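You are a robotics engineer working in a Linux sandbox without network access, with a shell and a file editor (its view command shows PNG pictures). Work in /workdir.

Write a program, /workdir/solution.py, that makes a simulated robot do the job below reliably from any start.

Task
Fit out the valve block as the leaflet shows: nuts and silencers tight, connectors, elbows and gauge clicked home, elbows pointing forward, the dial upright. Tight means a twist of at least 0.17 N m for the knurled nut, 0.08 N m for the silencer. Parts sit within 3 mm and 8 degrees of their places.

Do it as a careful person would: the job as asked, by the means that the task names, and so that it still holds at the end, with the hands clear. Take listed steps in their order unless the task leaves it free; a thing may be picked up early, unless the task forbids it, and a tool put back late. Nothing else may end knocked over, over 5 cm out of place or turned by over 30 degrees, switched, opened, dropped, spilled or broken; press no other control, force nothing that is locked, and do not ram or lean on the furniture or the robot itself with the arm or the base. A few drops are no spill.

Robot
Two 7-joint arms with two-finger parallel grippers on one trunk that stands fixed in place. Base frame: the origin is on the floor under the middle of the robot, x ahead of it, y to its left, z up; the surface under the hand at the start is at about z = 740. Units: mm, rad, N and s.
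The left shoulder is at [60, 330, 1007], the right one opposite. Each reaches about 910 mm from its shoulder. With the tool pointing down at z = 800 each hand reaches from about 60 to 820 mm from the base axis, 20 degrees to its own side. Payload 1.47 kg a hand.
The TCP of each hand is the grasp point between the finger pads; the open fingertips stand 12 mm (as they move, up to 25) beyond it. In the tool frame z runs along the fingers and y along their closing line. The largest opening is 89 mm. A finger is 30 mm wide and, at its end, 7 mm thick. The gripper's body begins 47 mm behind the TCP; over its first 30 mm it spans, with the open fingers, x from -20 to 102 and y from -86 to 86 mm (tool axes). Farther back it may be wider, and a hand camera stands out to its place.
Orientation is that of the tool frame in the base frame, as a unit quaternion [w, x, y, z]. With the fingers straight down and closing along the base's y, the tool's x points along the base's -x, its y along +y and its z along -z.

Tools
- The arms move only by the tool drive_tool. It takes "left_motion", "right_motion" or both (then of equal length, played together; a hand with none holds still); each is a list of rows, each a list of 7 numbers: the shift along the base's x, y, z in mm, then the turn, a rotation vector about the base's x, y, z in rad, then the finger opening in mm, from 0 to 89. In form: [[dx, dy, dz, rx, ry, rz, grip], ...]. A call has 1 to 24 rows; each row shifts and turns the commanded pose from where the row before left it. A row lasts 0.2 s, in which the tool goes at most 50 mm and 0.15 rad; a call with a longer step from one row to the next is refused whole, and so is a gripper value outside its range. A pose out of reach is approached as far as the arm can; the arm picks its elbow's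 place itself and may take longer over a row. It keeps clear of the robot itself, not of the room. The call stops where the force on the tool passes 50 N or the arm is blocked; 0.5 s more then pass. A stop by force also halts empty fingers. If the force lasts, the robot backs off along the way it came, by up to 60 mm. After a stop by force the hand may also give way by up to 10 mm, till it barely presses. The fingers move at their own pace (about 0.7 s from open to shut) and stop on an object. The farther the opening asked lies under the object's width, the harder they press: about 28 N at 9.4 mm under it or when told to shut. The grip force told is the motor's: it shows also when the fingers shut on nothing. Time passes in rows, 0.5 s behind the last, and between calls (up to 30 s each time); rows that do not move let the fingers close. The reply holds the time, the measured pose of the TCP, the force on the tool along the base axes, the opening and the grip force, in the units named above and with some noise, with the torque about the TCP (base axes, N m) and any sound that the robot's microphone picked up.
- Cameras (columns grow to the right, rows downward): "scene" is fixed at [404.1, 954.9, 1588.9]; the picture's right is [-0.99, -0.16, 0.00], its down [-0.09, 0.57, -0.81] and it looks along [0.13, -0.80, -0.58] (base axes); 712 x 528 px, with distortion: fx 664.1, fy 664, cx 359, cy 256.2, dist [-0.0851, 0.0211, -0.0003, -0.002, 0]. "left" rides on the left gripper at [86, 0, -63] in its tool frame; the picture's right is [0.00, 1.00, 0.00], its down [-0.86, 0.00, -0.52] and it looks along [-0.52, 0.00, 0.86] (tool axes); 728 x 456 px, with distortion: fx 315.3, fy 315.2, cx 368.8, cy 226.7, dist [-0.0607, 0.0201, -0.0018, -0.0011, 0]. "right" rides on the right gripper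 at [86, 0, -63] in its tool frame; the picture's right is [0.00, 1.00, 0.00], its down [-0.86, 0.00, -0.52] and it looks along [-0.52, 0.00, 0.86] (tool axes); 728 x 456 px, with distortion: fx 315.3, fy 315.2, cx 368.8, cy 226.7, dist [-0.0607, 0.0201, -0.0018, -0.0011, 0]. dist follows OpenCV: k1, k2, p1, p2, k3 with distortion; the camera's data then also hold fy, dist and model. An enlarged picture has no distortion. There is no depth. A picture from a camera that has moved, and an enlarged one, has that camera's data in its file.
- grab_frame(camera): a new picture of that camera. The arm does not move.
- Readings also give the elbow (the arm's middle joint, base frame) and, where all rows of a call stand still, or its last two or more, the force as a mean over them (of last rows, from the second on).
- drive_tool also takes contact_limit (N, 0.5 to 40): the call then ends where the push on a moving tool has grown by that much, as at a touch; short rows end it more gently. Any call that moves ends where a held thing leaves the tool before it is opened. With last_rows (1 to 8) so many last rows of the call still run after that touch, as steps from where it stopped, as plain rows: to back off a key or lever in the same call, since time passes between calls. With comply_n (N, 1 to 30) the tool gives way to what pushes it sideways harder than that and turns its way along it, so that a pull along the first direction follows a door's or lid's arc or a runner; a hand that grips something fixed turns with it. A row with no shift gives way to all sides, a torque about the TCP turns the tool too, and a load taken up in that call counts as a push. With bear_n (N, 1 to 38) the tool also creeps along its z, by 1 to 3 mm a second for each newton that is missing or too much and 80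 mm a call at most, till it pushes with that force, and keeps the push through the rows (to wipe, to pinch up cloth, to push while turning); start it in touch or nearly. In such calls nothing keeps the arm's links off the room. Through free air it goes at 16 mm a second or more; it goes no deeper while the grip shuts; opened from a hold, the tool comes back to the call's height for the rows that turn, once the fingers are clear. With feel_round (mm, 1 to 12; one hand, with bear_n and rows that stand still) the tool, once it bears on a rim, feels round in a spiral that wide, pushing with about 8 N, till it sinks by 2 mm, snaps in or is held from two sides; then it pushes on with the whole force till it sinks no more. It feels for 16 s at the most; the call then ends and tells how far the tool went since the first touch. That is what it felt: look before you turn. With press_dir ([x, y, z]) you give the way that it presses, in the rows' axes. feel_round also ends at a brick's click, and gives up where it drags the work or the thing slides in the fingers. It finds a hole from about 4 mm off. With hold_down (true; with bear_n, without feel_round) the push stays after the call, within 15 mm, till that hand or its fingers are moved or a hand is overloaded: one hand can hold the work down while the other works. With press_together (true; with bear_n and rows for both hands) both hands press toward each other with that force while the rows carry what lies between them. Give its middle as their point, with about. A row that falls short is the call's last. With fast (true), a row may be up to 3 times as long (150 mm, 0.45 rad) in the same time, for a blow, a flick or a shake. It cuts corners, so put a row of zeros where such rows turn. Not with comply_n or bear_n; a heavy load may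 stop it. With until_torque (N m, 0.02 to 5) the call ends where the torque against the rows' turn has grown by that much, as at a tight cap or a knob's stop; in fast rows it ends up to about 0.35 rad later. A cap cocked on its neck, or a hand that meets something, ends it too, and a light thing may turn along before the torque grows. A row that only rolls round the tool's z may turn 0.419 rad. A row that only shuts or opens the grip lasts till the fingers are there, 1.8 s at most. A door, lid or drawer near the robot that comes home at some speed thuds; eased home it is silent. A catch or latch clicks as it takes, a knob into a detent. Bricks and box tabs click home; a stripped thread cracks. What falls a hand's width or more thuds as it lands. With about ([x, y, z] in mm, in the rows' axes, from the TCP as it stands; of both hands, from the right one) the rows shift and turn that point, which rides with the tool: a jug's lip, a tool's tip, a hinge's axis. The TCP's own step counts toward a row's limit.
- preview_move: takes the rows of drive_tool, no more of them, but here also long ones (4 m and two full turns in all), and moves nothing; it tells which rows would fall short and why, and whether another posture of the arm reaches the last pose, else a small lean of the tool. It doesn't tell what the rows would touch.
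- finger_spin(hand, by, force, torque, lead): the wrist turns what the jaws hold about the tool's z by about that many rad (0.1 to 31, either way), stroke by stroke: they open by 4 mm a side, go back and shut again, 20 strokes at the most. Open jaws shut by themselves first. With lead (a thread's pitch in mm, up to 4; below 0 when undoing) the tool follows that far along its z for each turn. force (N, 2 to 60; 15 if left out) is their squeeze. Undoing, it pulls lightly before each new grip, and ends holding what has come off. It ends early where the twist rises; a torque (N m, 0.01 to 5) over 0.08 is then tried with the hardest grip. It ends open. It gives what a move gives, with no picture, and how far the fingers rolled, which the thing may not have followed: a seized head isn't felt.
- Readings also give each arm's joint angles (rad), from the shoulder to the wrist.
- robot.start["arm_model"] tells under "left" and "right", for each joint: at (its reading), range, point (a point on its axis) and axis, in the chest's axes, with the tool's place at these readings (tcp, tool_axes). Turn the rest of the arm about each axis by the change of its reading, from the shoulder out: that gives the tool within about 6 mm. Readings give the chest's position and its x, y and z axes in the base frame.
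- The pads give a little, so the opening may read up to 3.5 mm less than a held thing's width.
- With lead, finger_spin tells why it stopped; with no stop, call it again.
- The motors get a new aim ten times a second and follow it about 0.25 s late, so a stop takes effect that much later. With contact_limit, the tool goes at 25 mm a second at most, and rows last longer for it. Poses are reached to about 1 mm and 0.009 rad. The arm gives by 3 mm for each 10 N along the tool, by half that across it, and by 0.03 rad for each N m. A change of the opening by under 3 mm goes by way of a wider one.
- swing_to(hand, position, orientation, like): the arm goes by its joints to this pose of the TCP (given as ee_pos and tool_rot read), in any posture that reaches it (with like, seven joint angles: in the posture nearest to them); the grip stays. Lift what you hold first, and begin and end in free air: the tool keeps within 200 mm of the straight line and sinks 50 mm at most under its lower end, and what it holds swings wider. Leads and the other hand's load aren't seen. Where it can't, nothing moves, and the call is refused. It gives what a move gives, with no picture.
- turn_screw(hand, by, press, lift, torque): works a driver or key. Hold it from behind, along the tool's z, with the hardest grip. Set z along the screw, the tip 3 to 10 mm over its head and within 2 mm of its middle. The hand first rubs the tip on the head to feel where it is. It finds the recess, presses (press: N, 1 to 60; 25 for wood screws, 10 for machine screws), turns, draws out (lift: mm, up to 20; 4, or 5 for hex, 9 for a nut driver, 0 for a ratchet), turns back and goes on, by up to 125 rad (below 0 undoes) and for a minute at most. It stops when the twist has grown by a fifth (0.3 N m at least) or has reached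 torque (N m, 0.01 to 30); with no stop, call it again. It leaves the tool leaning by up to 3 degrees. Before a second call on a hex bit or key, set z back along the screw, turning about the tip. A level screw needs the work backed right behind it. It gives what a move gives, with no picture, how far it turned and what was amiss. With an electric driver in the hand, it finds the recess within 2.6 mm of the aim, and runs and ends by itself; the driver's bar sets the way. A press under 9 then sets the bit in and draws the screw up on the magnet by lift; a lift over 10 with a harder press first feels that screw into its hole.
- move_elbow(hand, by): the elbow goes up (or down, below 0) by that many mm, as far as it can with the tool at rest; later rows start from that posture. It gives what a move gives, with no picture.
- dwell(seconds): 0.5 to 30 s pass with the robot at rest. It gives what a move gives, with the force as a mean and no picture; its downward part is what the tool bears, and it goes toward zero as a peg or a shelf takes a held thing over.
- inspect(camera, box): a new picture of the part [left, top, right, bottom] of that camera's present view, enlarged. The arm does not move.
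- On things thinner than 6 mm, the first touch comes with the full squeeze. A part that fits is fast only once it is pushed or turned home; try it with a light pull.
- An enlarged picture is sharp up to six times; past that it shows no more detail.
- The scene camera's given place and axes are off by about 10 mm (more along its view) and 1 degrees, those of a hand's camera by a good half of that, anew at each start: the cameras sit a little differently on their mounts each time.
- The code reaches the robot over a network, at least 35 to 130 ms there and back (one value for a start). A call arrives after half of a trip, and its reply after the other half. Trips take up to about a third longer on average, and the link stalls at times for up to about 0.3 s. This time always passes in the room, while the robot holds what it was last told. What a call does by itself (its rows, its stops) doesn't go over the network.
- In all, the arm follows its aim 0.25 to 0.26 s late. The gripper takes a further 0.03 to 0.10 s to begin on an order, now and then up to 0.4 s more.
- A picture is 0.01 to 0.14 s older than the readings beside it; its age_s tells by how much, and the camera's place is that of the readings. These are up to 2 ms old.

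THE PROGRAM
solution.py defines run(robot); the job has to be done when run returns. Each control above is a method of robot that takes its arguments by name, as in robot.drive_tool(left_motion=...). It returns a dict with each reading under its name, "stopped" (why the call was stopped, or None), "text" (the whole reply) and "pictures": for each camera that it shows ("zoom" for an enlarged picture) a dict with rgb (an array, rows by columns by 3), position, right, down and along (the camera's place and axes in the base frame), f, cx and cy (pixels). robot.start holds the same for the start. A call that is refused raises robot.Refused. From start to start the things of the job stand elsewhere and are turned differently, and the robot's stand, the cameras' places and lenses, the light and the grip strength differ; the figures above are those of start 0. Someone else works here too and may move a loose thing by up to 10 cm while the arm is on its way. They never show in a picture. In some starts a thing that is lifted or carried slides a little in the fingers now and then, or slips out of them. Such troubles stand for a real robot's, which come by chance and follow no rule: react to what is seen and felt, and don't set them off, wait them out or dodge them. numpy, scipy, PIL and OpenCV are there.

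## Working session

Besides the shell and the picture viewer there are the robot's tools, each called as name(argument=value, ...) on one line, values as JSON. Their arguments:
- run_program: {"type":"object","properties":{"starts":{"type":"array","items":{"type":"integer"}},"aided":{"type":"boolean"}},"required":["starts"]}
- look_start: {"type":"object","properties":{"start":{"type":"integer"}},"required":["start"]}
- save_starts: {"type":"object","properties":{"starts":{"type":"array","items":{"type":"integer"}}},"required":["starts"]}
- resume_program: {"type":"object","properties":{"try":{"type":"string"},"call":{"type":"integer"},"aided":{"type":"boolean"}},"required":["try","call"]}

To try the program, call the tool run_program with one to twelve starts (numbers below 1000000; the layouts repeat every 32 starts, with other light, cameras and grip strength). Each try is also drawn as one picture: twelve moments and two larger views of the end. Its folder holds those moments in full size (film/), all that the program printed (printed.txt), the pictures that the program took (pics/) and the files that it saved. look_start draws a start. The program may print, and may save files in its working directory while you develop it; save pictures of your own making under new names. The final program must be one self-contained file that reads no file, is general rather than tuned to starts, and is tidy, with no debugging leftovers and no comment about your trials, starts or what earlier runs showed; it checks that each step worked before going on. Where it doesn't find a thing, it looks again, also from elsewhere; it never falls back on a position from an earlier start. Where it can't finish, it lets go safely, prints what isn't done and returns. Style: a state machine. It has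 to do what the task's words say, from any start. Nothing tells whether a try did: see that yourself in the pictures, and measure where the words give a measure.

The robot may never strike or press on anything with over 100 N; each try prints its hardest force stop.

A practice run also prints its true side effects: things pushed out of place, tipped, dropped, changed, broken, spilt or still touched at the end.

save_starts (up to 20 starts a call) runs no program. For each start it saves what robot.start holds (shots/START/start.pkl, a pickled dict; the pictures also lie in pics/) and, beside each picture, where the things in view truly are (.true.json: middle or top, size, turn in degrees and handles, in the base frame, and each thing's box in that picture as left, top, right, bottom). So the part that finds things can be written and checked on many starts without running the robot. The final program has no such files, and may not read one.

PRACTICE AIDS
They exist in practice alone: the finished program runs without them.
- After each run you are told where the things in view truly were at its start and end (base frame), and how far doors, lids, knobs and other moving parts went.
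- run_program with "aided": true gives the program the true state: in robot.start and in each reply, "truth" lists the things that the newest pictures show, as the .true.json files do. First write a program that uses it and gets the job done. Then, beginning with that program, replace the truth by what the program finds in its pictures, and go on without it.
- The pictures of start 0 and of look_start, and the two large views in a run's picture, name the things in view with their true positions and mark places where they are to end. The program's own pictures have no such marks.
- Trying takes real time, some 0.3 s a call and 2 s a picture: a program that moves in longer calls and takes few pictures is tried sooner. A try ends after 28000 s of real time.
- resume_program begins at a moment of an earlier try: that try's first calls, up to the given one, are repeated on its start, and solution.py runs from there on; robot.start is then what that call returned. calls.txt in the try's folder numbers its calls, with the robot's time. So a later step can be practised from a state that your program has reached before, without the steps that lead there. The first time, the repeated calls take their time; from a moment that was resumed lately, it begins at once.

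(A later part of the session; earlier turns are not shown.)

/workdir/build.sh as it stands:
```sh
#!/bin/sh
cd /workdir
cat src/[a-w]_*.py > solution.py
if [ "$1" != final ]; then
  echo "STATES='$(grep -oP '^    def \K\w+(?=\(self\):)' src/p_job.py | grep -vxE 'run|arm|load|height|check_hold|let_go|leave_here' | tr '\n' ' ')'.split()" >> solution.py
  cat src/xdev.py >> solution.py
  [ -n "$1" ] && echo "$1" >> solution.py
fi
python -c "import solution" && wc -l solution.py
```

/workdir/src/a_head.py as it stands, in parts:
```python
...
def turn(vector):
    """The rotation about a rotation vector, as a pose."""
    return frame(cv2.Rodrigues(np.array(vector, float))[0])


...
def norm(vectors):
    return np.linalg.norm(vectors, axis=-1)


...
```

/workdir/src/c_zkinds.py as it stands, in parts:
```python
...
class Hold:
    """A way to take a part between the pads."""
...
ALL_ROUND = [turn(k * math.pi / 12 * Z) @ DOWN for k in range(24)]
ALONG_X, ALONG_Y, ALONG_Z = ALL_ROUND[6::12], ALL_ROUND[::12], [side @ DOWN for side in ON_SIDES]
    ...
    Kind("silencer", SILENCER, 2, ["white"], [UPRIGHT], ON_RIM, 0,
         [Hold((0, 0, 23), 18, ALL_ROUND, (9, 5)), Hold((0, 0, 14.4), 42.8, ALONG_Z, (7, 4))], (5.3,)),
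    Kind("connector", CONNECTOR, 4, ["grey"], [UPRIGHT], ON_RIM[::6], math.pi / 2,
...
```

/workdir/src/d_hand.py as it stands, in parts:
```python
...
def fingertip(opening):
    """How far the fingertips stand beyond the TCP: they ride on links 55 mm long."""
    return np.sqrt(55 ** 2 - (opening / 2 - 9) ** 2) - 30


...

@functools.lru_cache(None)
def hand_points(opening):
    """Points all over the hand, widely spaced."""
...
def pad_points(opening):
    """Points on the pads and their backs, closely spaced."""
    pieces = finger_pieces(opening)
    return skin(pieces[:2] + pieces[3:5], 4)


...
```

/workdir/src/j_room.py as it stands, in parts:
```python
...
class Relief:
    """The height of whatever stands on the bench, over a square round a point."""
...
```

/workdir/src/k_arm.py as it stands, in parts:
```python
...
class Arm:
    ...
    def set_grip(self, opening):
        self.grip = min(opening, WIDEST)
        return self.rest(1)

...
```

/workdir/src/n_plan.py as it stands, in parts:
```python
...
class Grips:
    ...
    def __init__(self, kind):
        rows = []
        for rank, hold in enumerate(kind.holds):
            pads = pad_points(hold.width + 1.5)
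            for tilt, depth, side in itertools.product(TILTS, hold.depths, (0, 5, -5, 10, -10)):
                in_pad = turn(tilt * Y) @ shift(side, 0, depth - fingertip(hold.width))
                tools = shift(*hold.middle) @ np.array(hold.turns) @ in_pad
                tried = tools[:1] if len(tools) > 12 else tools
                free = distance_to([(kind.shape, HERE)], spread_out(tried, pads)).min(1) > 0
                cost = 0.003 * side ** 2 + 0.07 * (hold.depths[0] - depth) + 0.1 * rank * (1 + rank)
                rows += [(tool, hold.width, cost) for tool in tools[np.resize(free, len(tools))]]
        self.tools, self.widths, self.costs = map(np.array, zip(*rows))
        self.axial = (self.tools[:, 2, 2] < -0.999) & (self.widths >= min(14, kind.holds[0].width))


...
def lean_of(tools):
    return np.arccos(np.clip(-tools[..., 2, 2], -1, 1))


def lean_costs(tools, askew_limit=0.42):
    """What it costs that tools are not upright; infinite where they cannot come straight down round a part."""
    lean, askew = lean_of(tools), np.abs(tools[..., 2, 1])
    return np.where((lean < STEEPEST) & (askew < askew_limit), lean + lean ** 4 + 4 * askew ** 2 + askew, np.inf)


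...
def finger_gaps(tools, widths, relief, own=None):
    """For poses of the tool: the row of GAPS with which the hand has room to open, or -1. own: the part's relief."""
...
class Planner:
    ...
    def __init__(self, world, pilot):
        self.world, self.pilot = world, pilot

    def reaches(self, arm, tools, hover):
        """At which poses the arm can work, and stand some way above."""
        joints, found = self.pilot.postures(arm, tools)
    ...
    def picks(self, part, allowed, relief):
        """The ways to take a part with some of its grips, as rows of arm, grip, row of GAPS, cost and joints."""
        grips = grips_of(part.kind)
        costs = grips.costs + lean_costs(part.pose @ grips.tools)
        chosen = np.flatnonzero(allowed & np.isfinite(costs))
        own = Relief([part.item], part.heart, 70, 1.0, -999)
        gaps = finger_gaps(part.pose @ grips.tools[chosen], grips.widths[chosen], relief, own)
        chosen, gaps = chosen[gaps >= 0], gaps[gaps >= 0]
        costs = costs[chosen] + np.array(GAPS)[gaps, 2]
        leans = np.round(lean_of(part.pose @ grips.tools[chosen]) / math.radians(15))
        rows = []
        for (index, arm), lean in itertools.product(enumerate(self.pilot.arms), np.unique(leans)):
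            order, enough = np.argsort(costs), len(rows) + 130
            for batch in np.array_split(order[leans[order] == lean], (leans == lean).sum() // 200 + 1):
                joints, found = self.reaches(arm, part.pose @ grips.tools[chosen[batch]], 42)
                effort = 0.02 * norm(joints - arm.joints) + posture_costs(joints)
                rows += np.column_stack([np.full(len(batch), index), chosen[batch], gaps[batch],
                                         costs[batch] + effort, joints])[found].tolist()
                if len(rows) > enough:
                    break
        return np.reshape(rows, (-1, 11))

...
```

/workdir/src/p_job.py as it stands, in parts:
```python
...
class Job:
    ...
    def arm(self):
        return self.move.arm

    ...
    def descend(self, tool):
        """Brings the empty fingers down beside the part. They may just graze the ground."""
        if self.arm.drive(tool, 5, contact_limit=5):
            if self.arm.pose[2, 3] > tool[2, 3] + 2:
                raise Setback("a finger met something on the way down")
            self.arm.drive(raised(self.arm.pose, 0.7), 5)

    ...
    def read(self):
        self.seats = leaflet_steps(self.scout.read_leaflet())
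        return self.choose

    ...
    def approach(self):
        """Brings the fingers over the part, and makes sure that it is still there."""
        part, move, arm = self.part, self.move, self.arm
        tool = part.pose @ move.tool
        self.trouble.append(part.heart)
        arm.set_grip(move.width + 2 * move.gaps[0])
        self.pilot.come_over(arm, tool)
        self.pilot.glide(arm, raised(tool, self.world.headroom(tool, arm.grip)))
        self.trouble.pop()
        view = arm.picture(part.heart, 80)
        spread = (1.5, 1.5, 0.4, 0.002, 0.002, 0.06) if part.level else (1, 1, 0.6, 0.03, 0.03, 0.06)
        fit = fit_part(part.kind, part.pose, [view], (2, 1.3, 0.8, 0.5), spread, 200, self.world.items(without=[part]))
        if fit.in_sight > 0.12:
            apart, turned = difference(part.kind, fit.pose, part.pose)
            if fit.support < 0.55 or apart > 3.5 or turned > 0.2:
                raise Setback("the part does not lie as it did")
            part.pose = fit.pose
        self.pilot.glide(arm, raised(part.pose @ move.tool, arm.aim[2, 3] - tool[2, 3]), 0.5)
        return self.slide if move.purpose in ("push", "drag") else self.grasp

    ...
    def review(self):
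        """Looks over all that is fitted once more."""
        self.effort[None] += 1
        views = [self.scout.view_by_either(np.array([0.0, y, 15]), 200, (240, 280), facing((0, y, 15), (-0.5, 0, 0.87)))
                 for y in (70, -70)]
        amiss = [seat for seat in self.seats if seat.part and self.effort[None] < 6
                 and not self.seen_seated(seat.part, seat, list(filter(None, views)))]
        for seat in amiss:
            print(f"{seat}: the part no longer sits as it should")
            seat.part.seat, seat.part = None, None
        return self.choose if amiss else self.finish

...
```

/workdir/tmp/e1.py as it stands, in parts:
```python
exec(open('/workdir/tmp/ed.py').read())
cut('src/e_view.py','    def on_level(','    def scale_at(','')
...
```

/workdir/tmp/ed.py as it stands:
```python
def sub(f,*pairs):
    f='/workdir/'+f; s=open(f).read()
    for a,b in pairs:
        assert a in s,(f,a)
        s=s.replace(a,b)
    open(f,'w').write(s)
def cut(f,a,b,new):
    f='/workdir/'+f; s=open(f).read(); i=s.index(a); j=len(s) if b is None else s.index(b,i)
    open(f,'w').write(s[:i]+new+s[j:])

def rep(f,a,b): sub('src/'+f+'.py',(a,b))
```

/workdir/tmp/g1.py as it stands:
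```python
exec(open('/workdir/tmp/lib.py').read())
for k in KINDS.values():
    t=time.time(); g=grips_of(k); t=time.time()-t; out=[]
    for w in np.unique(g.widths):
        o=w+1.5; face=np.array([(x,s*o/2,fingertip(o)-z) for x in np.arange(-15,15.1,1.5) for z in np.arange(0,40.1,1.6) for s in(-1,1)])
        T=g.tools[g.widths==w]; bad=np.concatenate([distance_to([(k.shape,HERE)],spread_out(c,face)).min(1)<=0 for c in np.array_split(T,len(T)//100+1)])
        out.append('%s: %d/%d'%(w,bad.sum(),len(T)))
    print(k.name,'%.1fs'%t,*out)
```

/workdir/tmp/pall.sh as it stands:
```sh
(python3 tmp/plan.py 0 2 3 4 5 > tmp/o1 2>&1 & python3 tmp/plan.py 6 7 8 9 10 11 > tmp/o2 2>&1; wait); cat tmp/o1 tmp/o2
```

```bash
cd /workdir && cat > tmp/e2.py <<'EOF'
exec(open('/workdir/tmp/ed.py').read())
rep('d_hand','''@functools.lru_cache(None)
def body_points(''','''def pad_faces(opening):
    """Points all over the faces that grip."""
    return np.array(list(itertools.product(np.linspace(-15, 15, 13), (-opening / 2, opening / 2),
                                           fingertip(opening) - np.linspace(0, 40, 17))))


@functools.lru_cache(None)
def body_points(''')
rep('n_plan','pads = pad_points(hold.width + 1.5)','pads = np.vstack([pad_points(hold.width + 1.5), pad_faces(hold.width + 1.5)])')
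rep('c_zkinds','''Hold((0, 0, 14.4), 42.8, ALONG_Z, (7, 4))], (5.3,)),''','''Hold((0, 0, 14.4), 42.8, ALONG_Z, (7, 4)),
          Hold((0, 0, 8), 20.8, ALL_ROUND, (8, 5))], (5.3,)),''')
rep('n_plan','''        self.world, self.pilot = world, pilot

    def reaches(''','''        self.world, self.pilot = world, pilot
        self.misgrips = []          # poses of the tool at which a part could not be taken

    def reaches(''')
rep('n_plan','''        costs = grips.costs + lean_costs(part.pose @ grips.tools)
        chosen = np.flatnonzero(allowed & np.isfinite(costs))
        own = Relief([part.item], part.heart, 70, 1.0, -999)
        gaps = finger_gaps(part.pose @ grips.tools[chosen], grips.widths[chosen], relief, own)
''','''        tools = part.pose @ grips.tools
        costs = grips.costs + lean_costs(tools)
        for misgrip in self.misgrips:
            parallel = np.abs((tools * misgrip)[:, :3, 1:3].sum(1)).min(1) > 0.9
            costs += 0.5 * (parallel & (norm((tools - misgrip)[:, :3, 3]) < 8))
        chosen = np.flatnonzero(allowed & np.isfinite(costs))
        own = Relief([part.item], part.heart, 70, 1.0, -999)
        gaps = finger_gaps(tools[chosen], grips.widths[chosen], relief, own)
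''')
rep('n_plan','lean_of(part.pose @ grips.tools[chosen])','lean_of(tools[chosen])')
rep('n_plan','self.reaches(arm, part.pose @ grips.tools[chosen[batch]], 42)','self.reaches(arm, tools[chosen[batch]], 42)')
rep('p_job','''        self.trouble.append(part.heart)
        self.descend(tool)
        arm.set_grip(0)''','''        self.trouble.append(part.heart)
        self.planner.misgrips.append(tool)
        self.descend(tool)
        arm.set_grip(0)''')
rep('p_job','''        self.trouble.pop()
        self.world.parts.remove(part)''','''        self.trouble.pop()
        self.planner.misgrips.pop()
        self.world.parts.remove(part)''')
rep('p_job','''        """Looks over all that is fitted once more."""
        self.effort[None] += 1
''','''        """Looks over all that is fitted once more. Seats that were left get a second turn."""
        self.effort[None] += 1
        left = [seat for seat in self.seats if not seat.part and self.effort[None] == 1]
        for seat in left:
            self.effort[seat] //= 2
''')
rep('p_job','return self.choose if amiss else self.finish','return self.choose if amiss or left else self.finish')
EOF
python3 tmp/e2.py && ./build.sh && python3 tmp/g1.py && cat tmp/plan.py && time sh tmp/pall.sh | cut -c1-200 | tail -40
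```

```text
2741 solution.py
coil 0.3s 30: 0/686 34: 0/480 57: 0/480
gauge 0.1s 40: 0/5760
nut 0.1s 24.5: 0/8640
red elbow 1.5s 6.0: 16/808 12.5: 4/712 14.0: 0/720 26.6: 0/720 34.7: 0/480
blue elbow 1.5s 6.0: 16/808 12.5: 4/712 14.0: 0/720 26.6: 0/720 34.7: 0/480
silencer 0.2s 18.0: 32/2160 20.8: 0/5760 42.8: 0/480
connector 0.4s 12: 0/60 22: 0/1440
exec(open('tmp/lib.py').read())
def setup(n):
    F,M,rec=pickle.load(open(f'/workdir/data/{n}.pkl','rb')); w=load_world(n); p=Pilot(NoRobot(n),w)
    for a in p.arms: a.set_stand(inverse(F),M[a.hand])
    return w,p,Planner(w,p)
if __name__=='__main__':
  for n in map(int,sys.argv[1:]):
    w,p,pl=setup(n); t=time.time(); line=''; cnt=0
    for seat in leaflet_steps(['blue','red','blue','red']):
        part=max(w.loose(seat.kind),key=lambda q:q.heart[1]); line+=' '+seat.kind.name[0]+':'
        for k in range(6):
            m=pl.plan(part,seat,0); cnt+=1
            if not m: line+='NONE%s'%part.heart.round(); break
            T=m.part.pose@m.tool; U=m.goal@m.tool
            l1,l2=np.degrees(np.arccos(-np.clip([T[2,2],U[2,2]],-1,1)))
            line+=m.arm.hand[0].upper()+m.purpose[0]+('(w%g)'%m.width if 'elb' in part.kind.name and m.width not in(14,26.6) else '')+('%d/%d'%(l1+.5,l2+.5) if max(l1,l2)>1 else '')+('' if m.gaps[0]==6 else '[%g]'%m.gaps[0])
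            a=m.arm; a.opening=m.width+12; o=p.other(a); o.joints=p.parked[o][0]
            if not p.above(a,T,np.arange(20,200,12)): line+='!A'
            else:
                up=p.above(a,T,np.arange(20,200,12)); a.reading=inverse(a.origin)@p.parking_pose(a); a.joints=p.parked[a][0]
                if not p.route(a,*up,None): line+='!R'
            if m.purpose!='drag':
                a.opening=m.width; load=apply(inverse(m.tool),m.part.kind.points); w.parts.remove(m.part); a.aim=raised(T,w.headroom(T,m.width,load))
                if not p.low_way(a,raised(U,m.entry+15),load): line+='!C'
                w.parts.append(m.part)
                up=p.above(a,U,np.arange(20,200,12))
                if not up: line+='!B'
                else:
                    a.reading=inverse(a.origin)@up[0]; a.joints=up[1]
                    if not p.route(a,p.parking_pose(a),p.parked[a][0],None): line+='!P'
            line+='' if m.part is part else '<other>'
            line+=str((m.goal-part.pose)[:2,3].round()) if m.purpose=='drag' else ''
            m.part.pose=raised(m.goal,(RACK_TOP+part.kind.proud-m.goal[2,3])*(m.purpose=="hole"))
            if m.purpose=='drag':
                up=m.part.pose[2,:3]; ax=np.eye(3)[np.abs(up).argmax()]*np.sign(up[np.abs(up).argmax()]); h=m.part.heart; R=align(m.part.pose[:3,:3]@ax,Z)@frame(m.part.pose[:3,:3]); m.part.pose=shift(h[0],h[1],BENCH_Z+depth_below(part.kind,R[None,:3,:3])[0])@R@shift(*-part.kind.heart)
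            if m.purpose=='fit': break
        part.pose=seat.pose; part.seat=seat; seat.part=part
    print(n,cnt,'%.0fs'%(time.time()-t),line)
0 32 15s  s:Lh15/15Rf s:LhRf c:LgRf c:Rf c:Rf c:Rg15/15Rf n:Rf n:Rf n:Rg15/15Rf n:Rg15/15Rf c:Rf[4] c:Rg15/15Rf c:Rf c:Rg30/30Rf b:Rh45/45Rf r:Lh45/45Rf b:Lg16/0Lh45/45Rf r:Rh45/45Rf g:Rf
2 27 10s  s:Rf s:Rh15/15Rf c:Lf c:Lf c:Rf c:Rf n:Rf n:Rf n:Lf n:Rf c:Rf c:Rf c:Rf c:Rf b:Lh45/45Lf r:Lg(w34.7)Lh45/45Lf b:Rh45/45Rf r:Rd(w0)29/29[0][80.  0.]Rg30/30Lh45/45Rf g:Lf
3 32 10s  s:Lf s:Rf c:LgRf c:LgRf c:Rg15/15Rf c:Rf n:Rf n:Rf n:Rg15/15Rf n:Rf c:Rg15/15Rf c:Rf c:Rf c:Rg15/15Rf b:Lh45/45Lf r:RgLh45/45Rf b:Rg(w34.7)12/12[2.5]Rg(w34.7)12/15Rh45/45Rf r:Rf g:Rh15/15Rf
4 31 8s  s:Rf s:Rf c:LgRf c:LgRf c:Rf c:Rf n:Rf n:Rf n:Rf n:Rf c:Rf c:Rf c:Rg15/15Rf c:Rg15/15Rf b:Rg(w34.7)Rh45/45Rf r:Rg(w34.7)15/15[4]Rh45/45Rf b:Rg[4]Rh45/45Rf r:RgRh45/45Rf g:Rf
5 33 11s  s:Lf s:LhRf c:Lf c:Lf c:Rf c:Rf n:Rf n:Rf n:Rg30/30Rf n:Rg30/30Rf c:Rf c:Lf c:Rf c:Rg30/30Rf b:Rp(w0)14/14[0]RgRh45/45Lf r:Lg(w34.7)Rh45/45Lf b:RgRh45/45Lf r:LgLh45/45Rf g:Rh15/15Rf
6 27 13s  s:Rf1/0 s:Rf c:Lf c:Lf c:Rf c:Rf n:Rf n:Rf n:Rf n:Rg15/15Rf c:Rf c:Rf c:Rf c:Rg15/15Rf b:Lh30/60Lf r:Lh45/45Rf b:Rg(w34.7)Rh45/45Rf r:RgRh45/45Rf g:Lf52/0
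7 31 10s  s:Rf s:Rf c:Rf c:Rf c:Rf c:Rf n:Rf n:Rf n:Rf n:Rg15/15Rf c:Rf c:Rf c:Rg15/15Rf c:Rg15/15Rf b:Rg(w6)Rg(w6)30/60Rh45/45Rf r:Rg15/15Rh45/45Rf b:Rg(w34.7)Rh45/45Rf r:Rg16/30Rh45/45Rf g:Rf
8 24 6s  s:Lf s:Rf c:Rf c:Rf c:Rf[4] c:Rf n:Rf n:Rf n:Rf n:Rf c:Rf c:Rf c:Rf c:Rg15/15Rf b:Rh45/45Rf r:Lh45/45Rf b:Lh45/45Rf r:Rh45/45Rf g:Rf
9 27 8s  s:Lf s:Rf c:Lf c:Lf c:Rf c:Rf n:Rf n:Rf n:Rf n:Rf c:Rf c:Rf c:Rf c:Rg30/30Rf b:Lg(w34.7)12/0Rh45/45Rf r:Lh45/45[4]Lf b:Lh45/45Lf r:Lg(w6)30/60Lh45/45Rf g:Rh15/15Rf
10 33 10s  s:Lf47/0 s:Rf c:Lg15/15Lf c:Lf c:Rf c:Lg15/15Rf n:Rf n:Rf n:Rf n:Rg15/15Rf c:Rg15/15Rf c:Rf c:Rf c:Rg15/15Rf b:Rd(w0)14/14[0][55.  0.]Lg[2.5]Lh45/45Lf r:Lg(w34.7)Rh45/45Lf b:Lh45/45Rf r:Rg(
11 26 7s  s:Lf s:Rf c:Lf c:Lf c:Lf c:Rf n:Rf n:Rf n:Rf n:Rg30/30Rf c:Rf c:Rf c:Rf c:Rf b:Rg(w34.7)Rh45/45Rf r:Lh45/45Lf b:Rg(w6)Rh45/45Lf r:Rh45/45Rf g:Rf
real	0m54.777s
user	1m47.817s
sys	0m0.670s
```

run_program(starts=[27,28,29,30,31,55,44,46])

```text
start 27: the program ran to its end; ended at 2003 s after 881 calls; force stops 0; side effects: none; picture: runs/033_start27/film.png
truly, at the start (base frame, mm): solenoid coil middle [441.0, 76.0, 757.0], turned 169.0 degrees; solenoid coil middle [601.0, -89.0, 757.0], turned 0.0 degrees; solenoid coil middle [833.0, 94.0, 757.0], turned -176.0 degrees; solenoid coil middle [458.0, 251.0, 757.0], turned -72.0 degrees; knurled nut middle [447.0, -408.0, 746.0], turned -71.0 degrees; coil connector middle [656.0, -368.0, 758.0], turned 95.0 degrees; blue elbow middle [470.0, -59.0, 747.0], turned -169.0 degrees; knurled nut middle [489.0, -302.0, 746.0], turned -21.0 degrees; coil connector middle [436.0, -308.0, 754.0], turned -118.0 degrees; red elbow middle [575.0, -230.0, 747.0], turned -133.0 degrees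; knurled nut middle [769.0, -179.0, 746.0], turned -21.0 degrees; coil connector middle [466.0, -148.0, 754.0], turned -169.0 degrees; blue elbow middle [513.0, 150.0, 752.0], turned 104.0 degrees; knurled nut middle [552.0, -453.0, 746.0], turned -167.0 degrees; coil connector middle [788.0, -347.0, 754.0], turned -114.0 degrees; red elbow middle [414.0, -105.0, 747.0], turned 8.0 degrees
truly, at the end (base frame, mm): solenoid coil middle [684.0, -117.0, 787.0], turned -90.0 degrees; solenoid coil middle [685.0, -171.0, 787.0], turned -91.0 degrees; solenoid coil middle [685.0, -63.0, 787.0], turned -91.0 degrees; solenoid coil middle [684.0, -9.0, 787.0], turned -90.0 degrees; knurled nut middle [698.0, -117.0, 810.0], turned -37.0 degrees; coil connector middle [668.0, -171.0, 797.0], turned 89.0 degrees; blue elbow middle [628.0, -117.0, 778.0], turned -91.0 degrees; knurled nut middle [698.0, -63.0, 810.0], turned -7.0 degrees; coil connector middle [668.0, -63.0, 797.0], turned -90.0 degrees; red elbow middle [628.0, -171.0, 778.0], turned -90.0 degrees; knurled nut middle [698.0, -9.0, 810.0], turned -21.0 degrees; coil connector middle [667.0, -9.0, 797.0], turned -180.0 degrees; blue elbow middle [628.0, -9.0, 778.0], turned -90.0 degrees; knurled nut middle [698.0, -171.0, 810.0], turned -139.0 degrees; coil connector middle [668.0, -117.0, 797.0], turned -91.0 degrees; red elbow middle [628.0, -63.0, 778.0], turned -90.0 degrees
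the gauge at y = 130: the left arm was stopped in row 11 (left hand): the held thing left the tool; the commanded pose is now the measured one

start 28: the program ran to its end; ended at 3365 s after 1523 calls; force stops 0; side effects: none; picture: runs/033_start28/film.png
truly, at the start (base frame, mm): solenoid coil middle [640.0, -22.0, 757.0], turned 124.0 degrees; solenoid coil middle [820.0, -82.0, 757.0], turned -67.0 degrees; solenoid coil middle [798.0, -174.0, 757.0], turned 168.0 degrees; solenoid coil middle [658.0, 94.0, 761.0], turned -67.0 degrees; knurled nut middle [505.0, -311.0, 746.0], turned -108.0 degrees; coil connector middle [680.0, -469.0, 758.0], turned -98.0 degrees; blue elbow middle [486.0, -195.0, 747.0], turned -148.0 degrees; knurled nut middle [792.0, -318.0, 746.0], turned -120.0 degrees; coil connector middle [643.0, -560.0, 754.0], turned 90.0 degrees; red elbow middle [514.0, -21.0, 747.0], turned 118.0 degrees; knurled nut middle [656.0, -354.0, 746.0], turned 67.0 degrees; coil connector middle [642.0, -141.0, 754.0], turned 42.0 degrees; blue elbow middle [519.0, 81.0, 747.0], turned 19.0 degrees; knurled nut middle [723.0, -545.0, 746.0], turned -136.0 degrees; coil connector middle [483.0, -403.0, 754.0], turned -153.0 degrees; red elbow middle [488.0, -120.0, 747.0], turned -166.0 degrees
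truly, at the end (base frame, mm): solenoid coil middle [734.0, -108.0, 787.0], turned -90.0 degrees; solenoid coil middle [735.0, -163.0, 787.0], turned -90.0 degrees; solenoid coil middle [734.0, -217.0, 787.0], turned -91.0 degrees; solenoid coil middle [734.0, -271.0, 787.0], turned -90.0 degrees; knurled nut middle [748.0, -163.0, 810.0], turned -115.0 degrees; coil connector middle [718.0, -217.0, 797.0], turned -91.0 degrees; blue elbow middle [678.0, -217.0, 778.0], turned -90.0 degrees; knurled nut middle [748.0, -109.0, 810.0], turned 91.0 degrees; coil connector middle [718.0, -271.0, 797.0], turned 90.0 degrees; red elbow middle [678.0, -163.0, 778.0], turned -90.0 degrees; knurled nut middle [748.0, -217.0, 810.0], turned 55.0 degrees; coil connector middle [718.0, -108.0, 797.0], turned 0.0 degrees; blue elbow middle [678.0, -109.0, 778.0], turned -90.0 degrees; knurled nut middle [748.0, -271.0, 810.0], turned -147.0 degrees; coil connector middle [719.0, -163.0, 797.0], turned -91.0 degrees; red elbow middle [678.0, -271.0, 778.0], turned -90.0 degrees
the coil at y = -27: the part is not where it was
Not done: the silencer at y = 130.

start 29: the program ran to its end; ended at 1804 s after 757 calls; force stops 0; side effects: none; picture: runs/033_start29/film.png
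truly, at the start (base frame, mm): solenoid coil middle [613.0, 108.0, 761.0], turned -59.0 degrees; solenoid coil middle [413.0, 136.0, 757.0], turned 67.0 degrees; solenoid coil middle [619.0, 261.0, 757.0], turned -87.0 degrees; solenoid coil middle [552.0, 12.0, 757.0], turned -31.0 degrees; knurled nut middle [392.0, -105.0, 746.0], turned 17.0 degrees; coil connector middle [664.0, -326.0, 754.0], turned 3.0 degrees; blue elbow middle [408.0, -26.0, 747.0], turned 92.0 degrees; knurled nut middle [701.0, -266.0, 746.0], turned 77.0 degrees; coil connector middle [553.0, -214.0, 754.0], turned -38.0 degrees; red elbow middle [723.0, -11.0, 747.0], turned 124.0 degrees; knurled nut middle [535.0, -284.0, 746.0], turned 58.0 degrees; coil connector middle [477.0, -512.0, 754.0], turned 60.0 degrees; blue elbow middle [724.0, -213.0, 747.0], turned -20.0 degrees; knurled nut middle [744.0, -332.0, 746.0], turned 64.0 degrees; coil connector middle [403.0, -305.0, 754.0], turned -85.0 degrees; red elbow middle [611.0, -398.0, 751.0], turned -21.0 degrees
truly, at the end (base frame, mm): solenoid coil middle [635.0, -166.0, 787.0], turned -90.0 degrees; solenoid coil middle [635.0, -113.0, 787.0], turned -90.0 degrees; solenoid coil middle [635.0, -58.0, 787.0], turned -90.0 degrees; solenoid coil middle [635.0, -221.0, 787.0], turned -91.0 degrees; knurled nut middle [648.0, -59.0, 810.0], turned 10.0 degrees; coil connector middle [619.0, -166.0, 797.0], turned 90.0 degrees; blue elbow middle [578.0, -59.0, 778.0], turned -90.0 degrees; knurled nut middle [648.0, -113.0, 810.0], turned 66.0 degrees; coil connector middle [618.0, -58.0, 797.0], turned -90.0 degrees; red elbow middle [578.0, -113.0, 778.0], turned -90.0 degrees; knurled nut middle [648.0, -167.0, 810.0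], turned 60.0 degrees; coil connector middle [618.0, -220.0, 797.0], turned 90.0 degrees; blue elbow middle [578.0, -167.0, 778.0], turned -91.0 degrees; knurled nut middle [648.0, -221.0, 810.0], turned 71.0 degrees; coil connector middle [619.0, -113.0, 797.0], turned -90.0 degrees; red elbow middle [578.0, -221.0, 778.0], turned -90.0 degrees

start 30: the program ran to its end; ended at 2541 s after 1316 calls; force stops 0; side effects: none; picture: runs/033_start30/film.png
truly, at the start (base frame, mm): solenoid coil middle [707.0, 194.0, 757.0], turned -30.0 degrees; solenoid coil middle [493.0, 83.0, 757.0], turned -149.0 degrees; solenoid coil middle [642.0, 158.0, 757.0], turned -164.0 degrees; solenoid coil middle [764.0, -109.0, 757.0], turned 57.0 degrees; knurled nut middle [589.0, -197.0, 746.0], turned -83.0 degrees; coil connector middle [566.0, -416.0, 758.0], turned 70.0 degrees; blue elbow middle [800.0, 71.0, 751.0], turned 153.0 degrees; knurled nut middle [448.0, -146.0, 746.0], turned -17.0 degrees; coil connector middle [435.0, -192.0, 754.0], turned -54.0 degrees; red elbow middle [451.0, -391.0, 747.0], turned -141.0 degrees; knurled nut middle [746.0, -320.0, 746.0], turned 1.0 degrees; coil connector middle [738.0, -215.0, 754.0], turned 18.0 degrees; blue elbow middle [457.0, 196.0, 747.0], turned 130.0 degrees; knurled nut middle [612.0, -576.0, 746.0], turned -110.0 degrees; coil connector middle [764.0, -564.0, 754.0], turned -43.0 degrees; red elbow middle [438.0, -35.0, 747.0], turned 180.0 degrees
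truly, at the end (base frame, mm): solenoid coil middle [707.0, 194.0, 757.0], turned -30.0 degrees; solenoid coil middle [685.0, -163.0, 787.0], turned -91.0 degrees; solenoid coil middle [685.0, -109.0, 787.0], turned -91.0 degrees; solenoid coil middle [684.0, -217.0, 787.0], turned -90.0 degrees; knurled nut middle [698.0, -163.0, 810.0], turned -109.0 degrees; coil connector middle [667.0, -217.0, 797.0], turned 0.0 degrees; blue elbow middle [628.0, -217.0, 778.0], turned -90.0 degrees; knurled nut middle [698.0, -109.0, 810.0], turned -50.0 degrees; coil connector middle [669.0, -108.0, 797.0], turned -91.0 degrees; red elbow middle [628.0, -271.0, 778.0], turned -90.0 degrees; knurled nut middle [698.0, -217.0, 810.0], turned -2.0 degrees; coil connector middle [669.0, -162.0, 797.0], turned -1.0 degrees; blue elbow middle [628.0, -109.0, 778.0], turned -91.0 degrees; knurled nut middle [612.0, -576.0, 746.0], turned -110.0 degrees; coil connector middle [764.0, -564.0, 754.0], turned -43.0 degrees; red elbow middle [628.0, -163.0, 778.0], turned -90.0 degrees
the coil at y = -81: no such part is in sight
the coil at y = -81: no such part is in sight
the coil at y = -81: no such part is in sight
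the coil at y = -81: no such part is in sight
the coil at y = -81: no such part is in sight
the coil at y = -81: no such part is in sight
the coil at y = -81: no such part is in sight
the coil at y = -81: no such part is in sight
the coil at y = -81: no such part is in sight
the coil at y = -81: no such part is in sight
the coil at y = -81: no such part is in sight
the coil at y = -81: no such part is in sight
the red elbow at y = 27: the right arm was stopped in row 8 (right hand): the held thing left the tool; the commanded pose is now the measured one
the coil at y = -81: no such part is in sight
the coil at y = -81: no such part is in sight
the coil at y = -81: no such part is in sight
the coil at y = -81: no such part is in sight
the coil at y = -81: no such part is in sight
the coil at y = -81: no such part is in sight
Not done: the coil at y = -81.
Not done: the nut at y = -81.
Not done: the connector at y = -81.

start 31: the program ran to its end; ended at 1993 s after 831 calls; force stops 0; side effects: none; picture: runs/033_start31/film.png
truly, at the start (base frame, mm): solenoid coil middle [480.0, -130.0, 757.0], turned -5.0 degrees; solenoid coil middle [656.0, 231.0, 757.0], turned -80.0 degrees; solenoid coil middle [693.0, -155.0, 757.0], turned 144.0 degrees; solenoid coil middle [695.0, -77.0, 757.0], turned 111.0 degrees; knurled nut middle [481.0, -207.0, 746.0], turned 143.0 degrees; coil connector middle [495.0, -456.0, 754.0], turned 7.0 degrees; blue elbow middle [335.0, -254.0, 747.0], turned -107.0 degrees; knurled nut middle [432.0, -466.0, 746.0], turned -172.0 degrees; coil connector middle [552.0, -263.0, 757.0], turned 134.0 degrees; red elbow middle [545.0, 128.0, 751.0], turned -119.0 degrees; knurled nut middle [448.0, -369.0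, 750.0], turned -54.0 degrees; coil connector middle [449.0, -323.0, 758.0], turned 14.0 degrees; blue elbow middle [400.0, -319.0, 750.0], turned -60.0 degrees; knurled nut middle [639.0, -262.0, 746.0], turned 87.0 degrees; coil connector middle [356.0, -395.0, 754.0], turned 83.0 degrees; red elbow middle [695.0, -274.0, 747.0], turned 30.0 degrees
truly, at the end (base frame, mm): solenoid coil middle [584.0, -116.0, 787.0], turned -90.0 degrees; solenoid coil middle [585.0, -9.0, 787.0], turned -90.0 degrees; solenoid coil middle [585.0, -171.0, 787.0], turned -90.0 degrees; solenoid coil middle [584.0, -62.0, 787.0], turned -89.0 degrees; knurled nut middle [598.0, -9.0, 810.0], turned 143.0 degrees; coil connector middle [569.0, -171.0, 797.0], turned 0.0 degrees; blue elbow middle [528.0, -9.0, 778.0], turned -90.0 degrees; knurled nut middle [598.0, -171.0, 810.0], turned -155.0 degrees; coil connector middle [568.0, -9.0, 797.0], turned -180.0 degrees; red elbow middle [528.0, -63.0, 778.0], turned -90.0 degrees; knurled nut middle [598.0, -117.0, 810.0], turned -37.0 degrees; coil connector middle [567.0, -63.0, 797.0], turned 1.0 degrees; blue elbow middle [528.0, -117.0, 778.0], turned -90.0 degrees; knurled nut middle [598.0, -63.0, 810.0], turned 87.0 degrees; coil connector middle [568.0, -116.0, 797.0], turned 90.0 degrees; red elbow middle [528.0, -171.0, 778.0], turned -90.0 degrees
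the nut at y = -27: the right arm was stopped in row 22 (right hand): the held thing left the tool; the commanded pose is now the measured one
the red elbow at y = -81: the right arm was stopped in row 7 (right hand): the arm was blocked (forearm on something outside); the commanded pose is now the measured one
the red elbow at y = -81: the right arm was stopped in row 23 (right hand): the arm was blocked (forearm on something outside); the commanded pose is now the measured one

start 55: the program ran to its end; ended at 1913 s after 800 calls; force stops 0; side effects: none; picture: runs/033_start55/film.png
truly, at the start (base frame, mm): solenoid coil middle [508.0, 197.0, 757.0], turned -149.0 degrees; solenoid coil middle [592.0, 160.0, 757.0], turned 77.0 degrees; solenoid coil middle [686.0, -117.0, 757.0], turned -17.0 degrees; solenoid coil middle [576.0, 101.0, 761.0], turned -88.0 degrees; knurled nut middle [642.0, -333.0, 746.0], turned -143.0 degrees; coil connector middle [503.0, -181.0, 754.0], turned -116.0 degrees; blue elbow middle [352.0, -165.0, 747.0], turned 128.0 degrees; knurled nut middle [634.0, -207.0, 746.0], turned 78.0 degrees; coil connector middle [480.0, -567.0, 754.0], turned -3.0 degrees; red elbow middle [350.0, -258.0, 747.0], turned 88.0 degrees; knurled nut middle [352.0, -308.0, 746.0], turned 122.0 degrees; coil connector middle [339.0, -428.0, 754.0], turned 178.0 degrees; blue elbow middle [366.0, -344.0, 747.0], turned -77.0 degrees; knurled nut middle [347.0, -551.0, 746.0], turned -22.0 degrees; coil connector middle [331.0, -366.0, 754.0], turned 9.0 degrees; red elbow middle [459.0, -126.0, 747.0], turned 33.0 degrees
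truly, at the end (base frame, mm): solenoid coil middle [585.0, -109.0, 787.0], turned -90.0 degrees; solenoid coil middle [585.0, -162.0, 787.0], turned -90.0 degrees; solenoid coil middle [584.0, -270.0, 787.0], turned -90.0 degrees; solenoid coil middle [585.0, -216.0, 787.0], turned -90.0 degrees; knurled nut middle [598.0, -217.0, 810.0], turned -149.0 degrees; coil connector middle [568.0, -109.0, 797.0], turned -90.0 degrees; blue elbow middle [528.0, -109.0, 778.0], turned -90.0 degrees; knurled nut middle [598.0, -109.0, 810.0], turned 62.0 degrees; coil connector middle [568.0, -270.0, 797.0], turned 0.0 degrees; red elbow middle [528.0, -271.0, 778.0], turned -90.0 degrees; knurled nut middle [598.0, -163.0, 810.0], turned 178.0 degrees; coil connector middle [569.0, -216.0, 797.0], turned -180.0 degrees; blue elbow middle [528.0, -217.0, 778.0], turned -90.0 degrees; knurled nut middle [598.0, -271.0, 810.0], turned -1.0 degrees; coil connector middle [569.0, -162.0, 797.0], turned 0.0 degrees; red elbow middle [528.0, -163.0, 778.0], turned -90.0 degrees
the silencer at y = 130: the part is not where it was

start 44: the program ran to its end; ended at 1814 s after 810 calls; force stops 0; side effects: none; picture: runs/033_start44/film.png
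truly, at the start (base frame, mm): solenoid coil middle [522.0, 138.0, 761.0], turned -129.0 degrees; solenoid coil middle [437.0, -21.0, 757.0], turned -68.0 degrees; solenoid coil middle [588.0, -16.0, 757.0], turned 25.0 degrees; solenoid coil middle [771.0, -204.0, 757.0], turned 8.0 degrees; knurled nut middle [603.0, -374.0, 750.0], turned -50.0 degrees; coil connector middle [780.0, -346.0, 754.0], turned -114.0 degrees; blue elbow middle [743.0, -68.0, 747.0], turned -58.0 degrees; knurled nut middle [650.0, -450.0, 750.0], turned -135.0 degrees; coil connector middle [577.0, -127.0, 754.0], turned -131.0 degrees; red elbow middle [482.0, -134.0, 747.0], turned -163.0 degrees; knurled nut middle [871.0, -417.0, 746.0], turned -51.0 degrees; coil connector middle [645.0, -385.0, 758.0], turned -81.0 degrees; blue elbow middle [540.0, -323.0, 747.0], turned -90.0 degrees; knurled nut middle [604.0, -196.0, 746.0], turned 95.0 degrees; coil connector middle [802.0, -265.0, 754.0], turned 62.0 degrees; red elbow middle [600.0, -280.0, 747.0], turned 95.0 degrees
truly, at the end (base frame, mm): solenoid coil middle [685.0, -59.0, 787.0], turned -91.0 degrees; solenoid coil middle [684.0, -167.0, 787.0], turned -90.0 degrees; solenoid coil middle [685.0, -113.0, 787.0], turned -90.0 degrees; solenoid coil middle [685.0, -221.0, 787.0], turned -90.0 degrees; knurled nut middle [698.0, -113.0, 810.0], turned -42.0 degrees; coil connector middle [668.0, -167.0, 797.0], turned -90.0 degrees; blue elbow middle [628.0, -59.0, 777.0], turned -90.0 degrees; knurled nut middle [698.0, -221.0, 810.0], turned -133.0 degrees; coil connector middle [668.0, -59.0, 797.0], turned -1.0 degrees; red elbow middle [628.0, -113.0, 778.0], turned -90.0 degrees; knurled nut middle [698.0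, -167.0, 810.0], turned 24.0 degrees; coil connector middle [668.0, -221.0, 797.0], turned -90.0 degrees; blue elbow middle [628.0, -167.0, 778.0], turned -90.0 degrees; knurled nut middle [698.0, -59.0, 810.0], turned 104.0 degrees; coil connector middle [669.0, -113.0, 797.0], turned 90.0 degrees; red elbow middle [628.0, -221.0, 778.0], turned -90.0 degrees

start 46: the program ran to its end; ended at 1805 s after 764 calls; force stops 0; side effects: none; picture: runs/033_start46/film.png
truly, at the start (base frame, mm): solenoid coil middle [334.0, -47.0, 757.0], turned 34.0 degrees; solenoid coil middle [641.0, -25.0, 757.0], turned -12.0 degrees; solenoid coil middle [687.0, 162.0, 757.0], turned -161.0 degrees; solenoid coil middle [584.0, 260.0, 757.0], turned -44.0 degrees; knurled nut middle [705.0, -463.0, 746.0], turned 117.0 degrees; coil connector middle [343.0, -197.0, 754.0], turned -50.0 degrees; blue elbow middle [508.0, 181.0, 757.0], turned 116.0 degrees; knurled nut middle [491.0, -107.0, 746.0], turned 56.0 degrees; coil connector middle [445.0, -502.0, 754.0], turned -180.0 degrees; red elbow middle [670.0, -220.0, 747.0], turned -79.0 degrees; knurled nut middle [438.0, -427.0, 750.0], turned -34.0 degrees; coil connector middle [590.0, -425.0, 758.0], turned 134.0 degrees; blue elbow middle [507.0, 45.0, 751.0], turned 104.0 degrees; knurled nut middle [350.0, -242.0, 746.0], turned -87.0 degrees; coil connector middle [674.0, -120.0, 754.0], turned 107.0 degrees; red elbow middle [693.0, -328.0, 747.0], turned -74.0 degrees
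truly, at the end (base frame, mm): solenoid coil middle [585.0, -221.0, 787.0], turned -90.0 degrees; solenoid coil middle [585.0, -167.0, 787.0], turned -90.0 degrees; solenoid coil middle [585.0, -112.0, 787.0], turned -90.0 degrees; solenoid coil middle [584.0, -58.0, 787.0], turned -90.0 degrees; knurled nut middle [598.0, -221.0, 810.0], turned 129.0 degrees; coil connector middle [569.0, -112.0, 797.0], turned -90.0 degrees; blue elbow middle [528.0, -59.0, 778.0], turned -90.0 degrees; knurled nut middle [598.0, -59.0, 810.0], turned 54.0 degrees; coil connector middle [569.0, -221.0, 797.0], turned 180.0 degrees; red elbow middle [528.0, -113.0, 778.0], turned -90.0 degrees; knurled nut middle [598.0, -167.0, 810.0], turned -22.0 degrees; coil connector middle [568.0, -167.0, 797.0], turned -180.0 degrees; blue elbow middle [528.0, -167.0, 778.0], turned -90.0 degrees; knurled nut middle [598.0, -113.0, 810.0], turned -49.0 degrees; coil connector middle [568.0, -58.0, 797.0], turned 90.0 degrees; red elbow middle [528.0, -221.0, 778.0], turned -90.0 degrees
```

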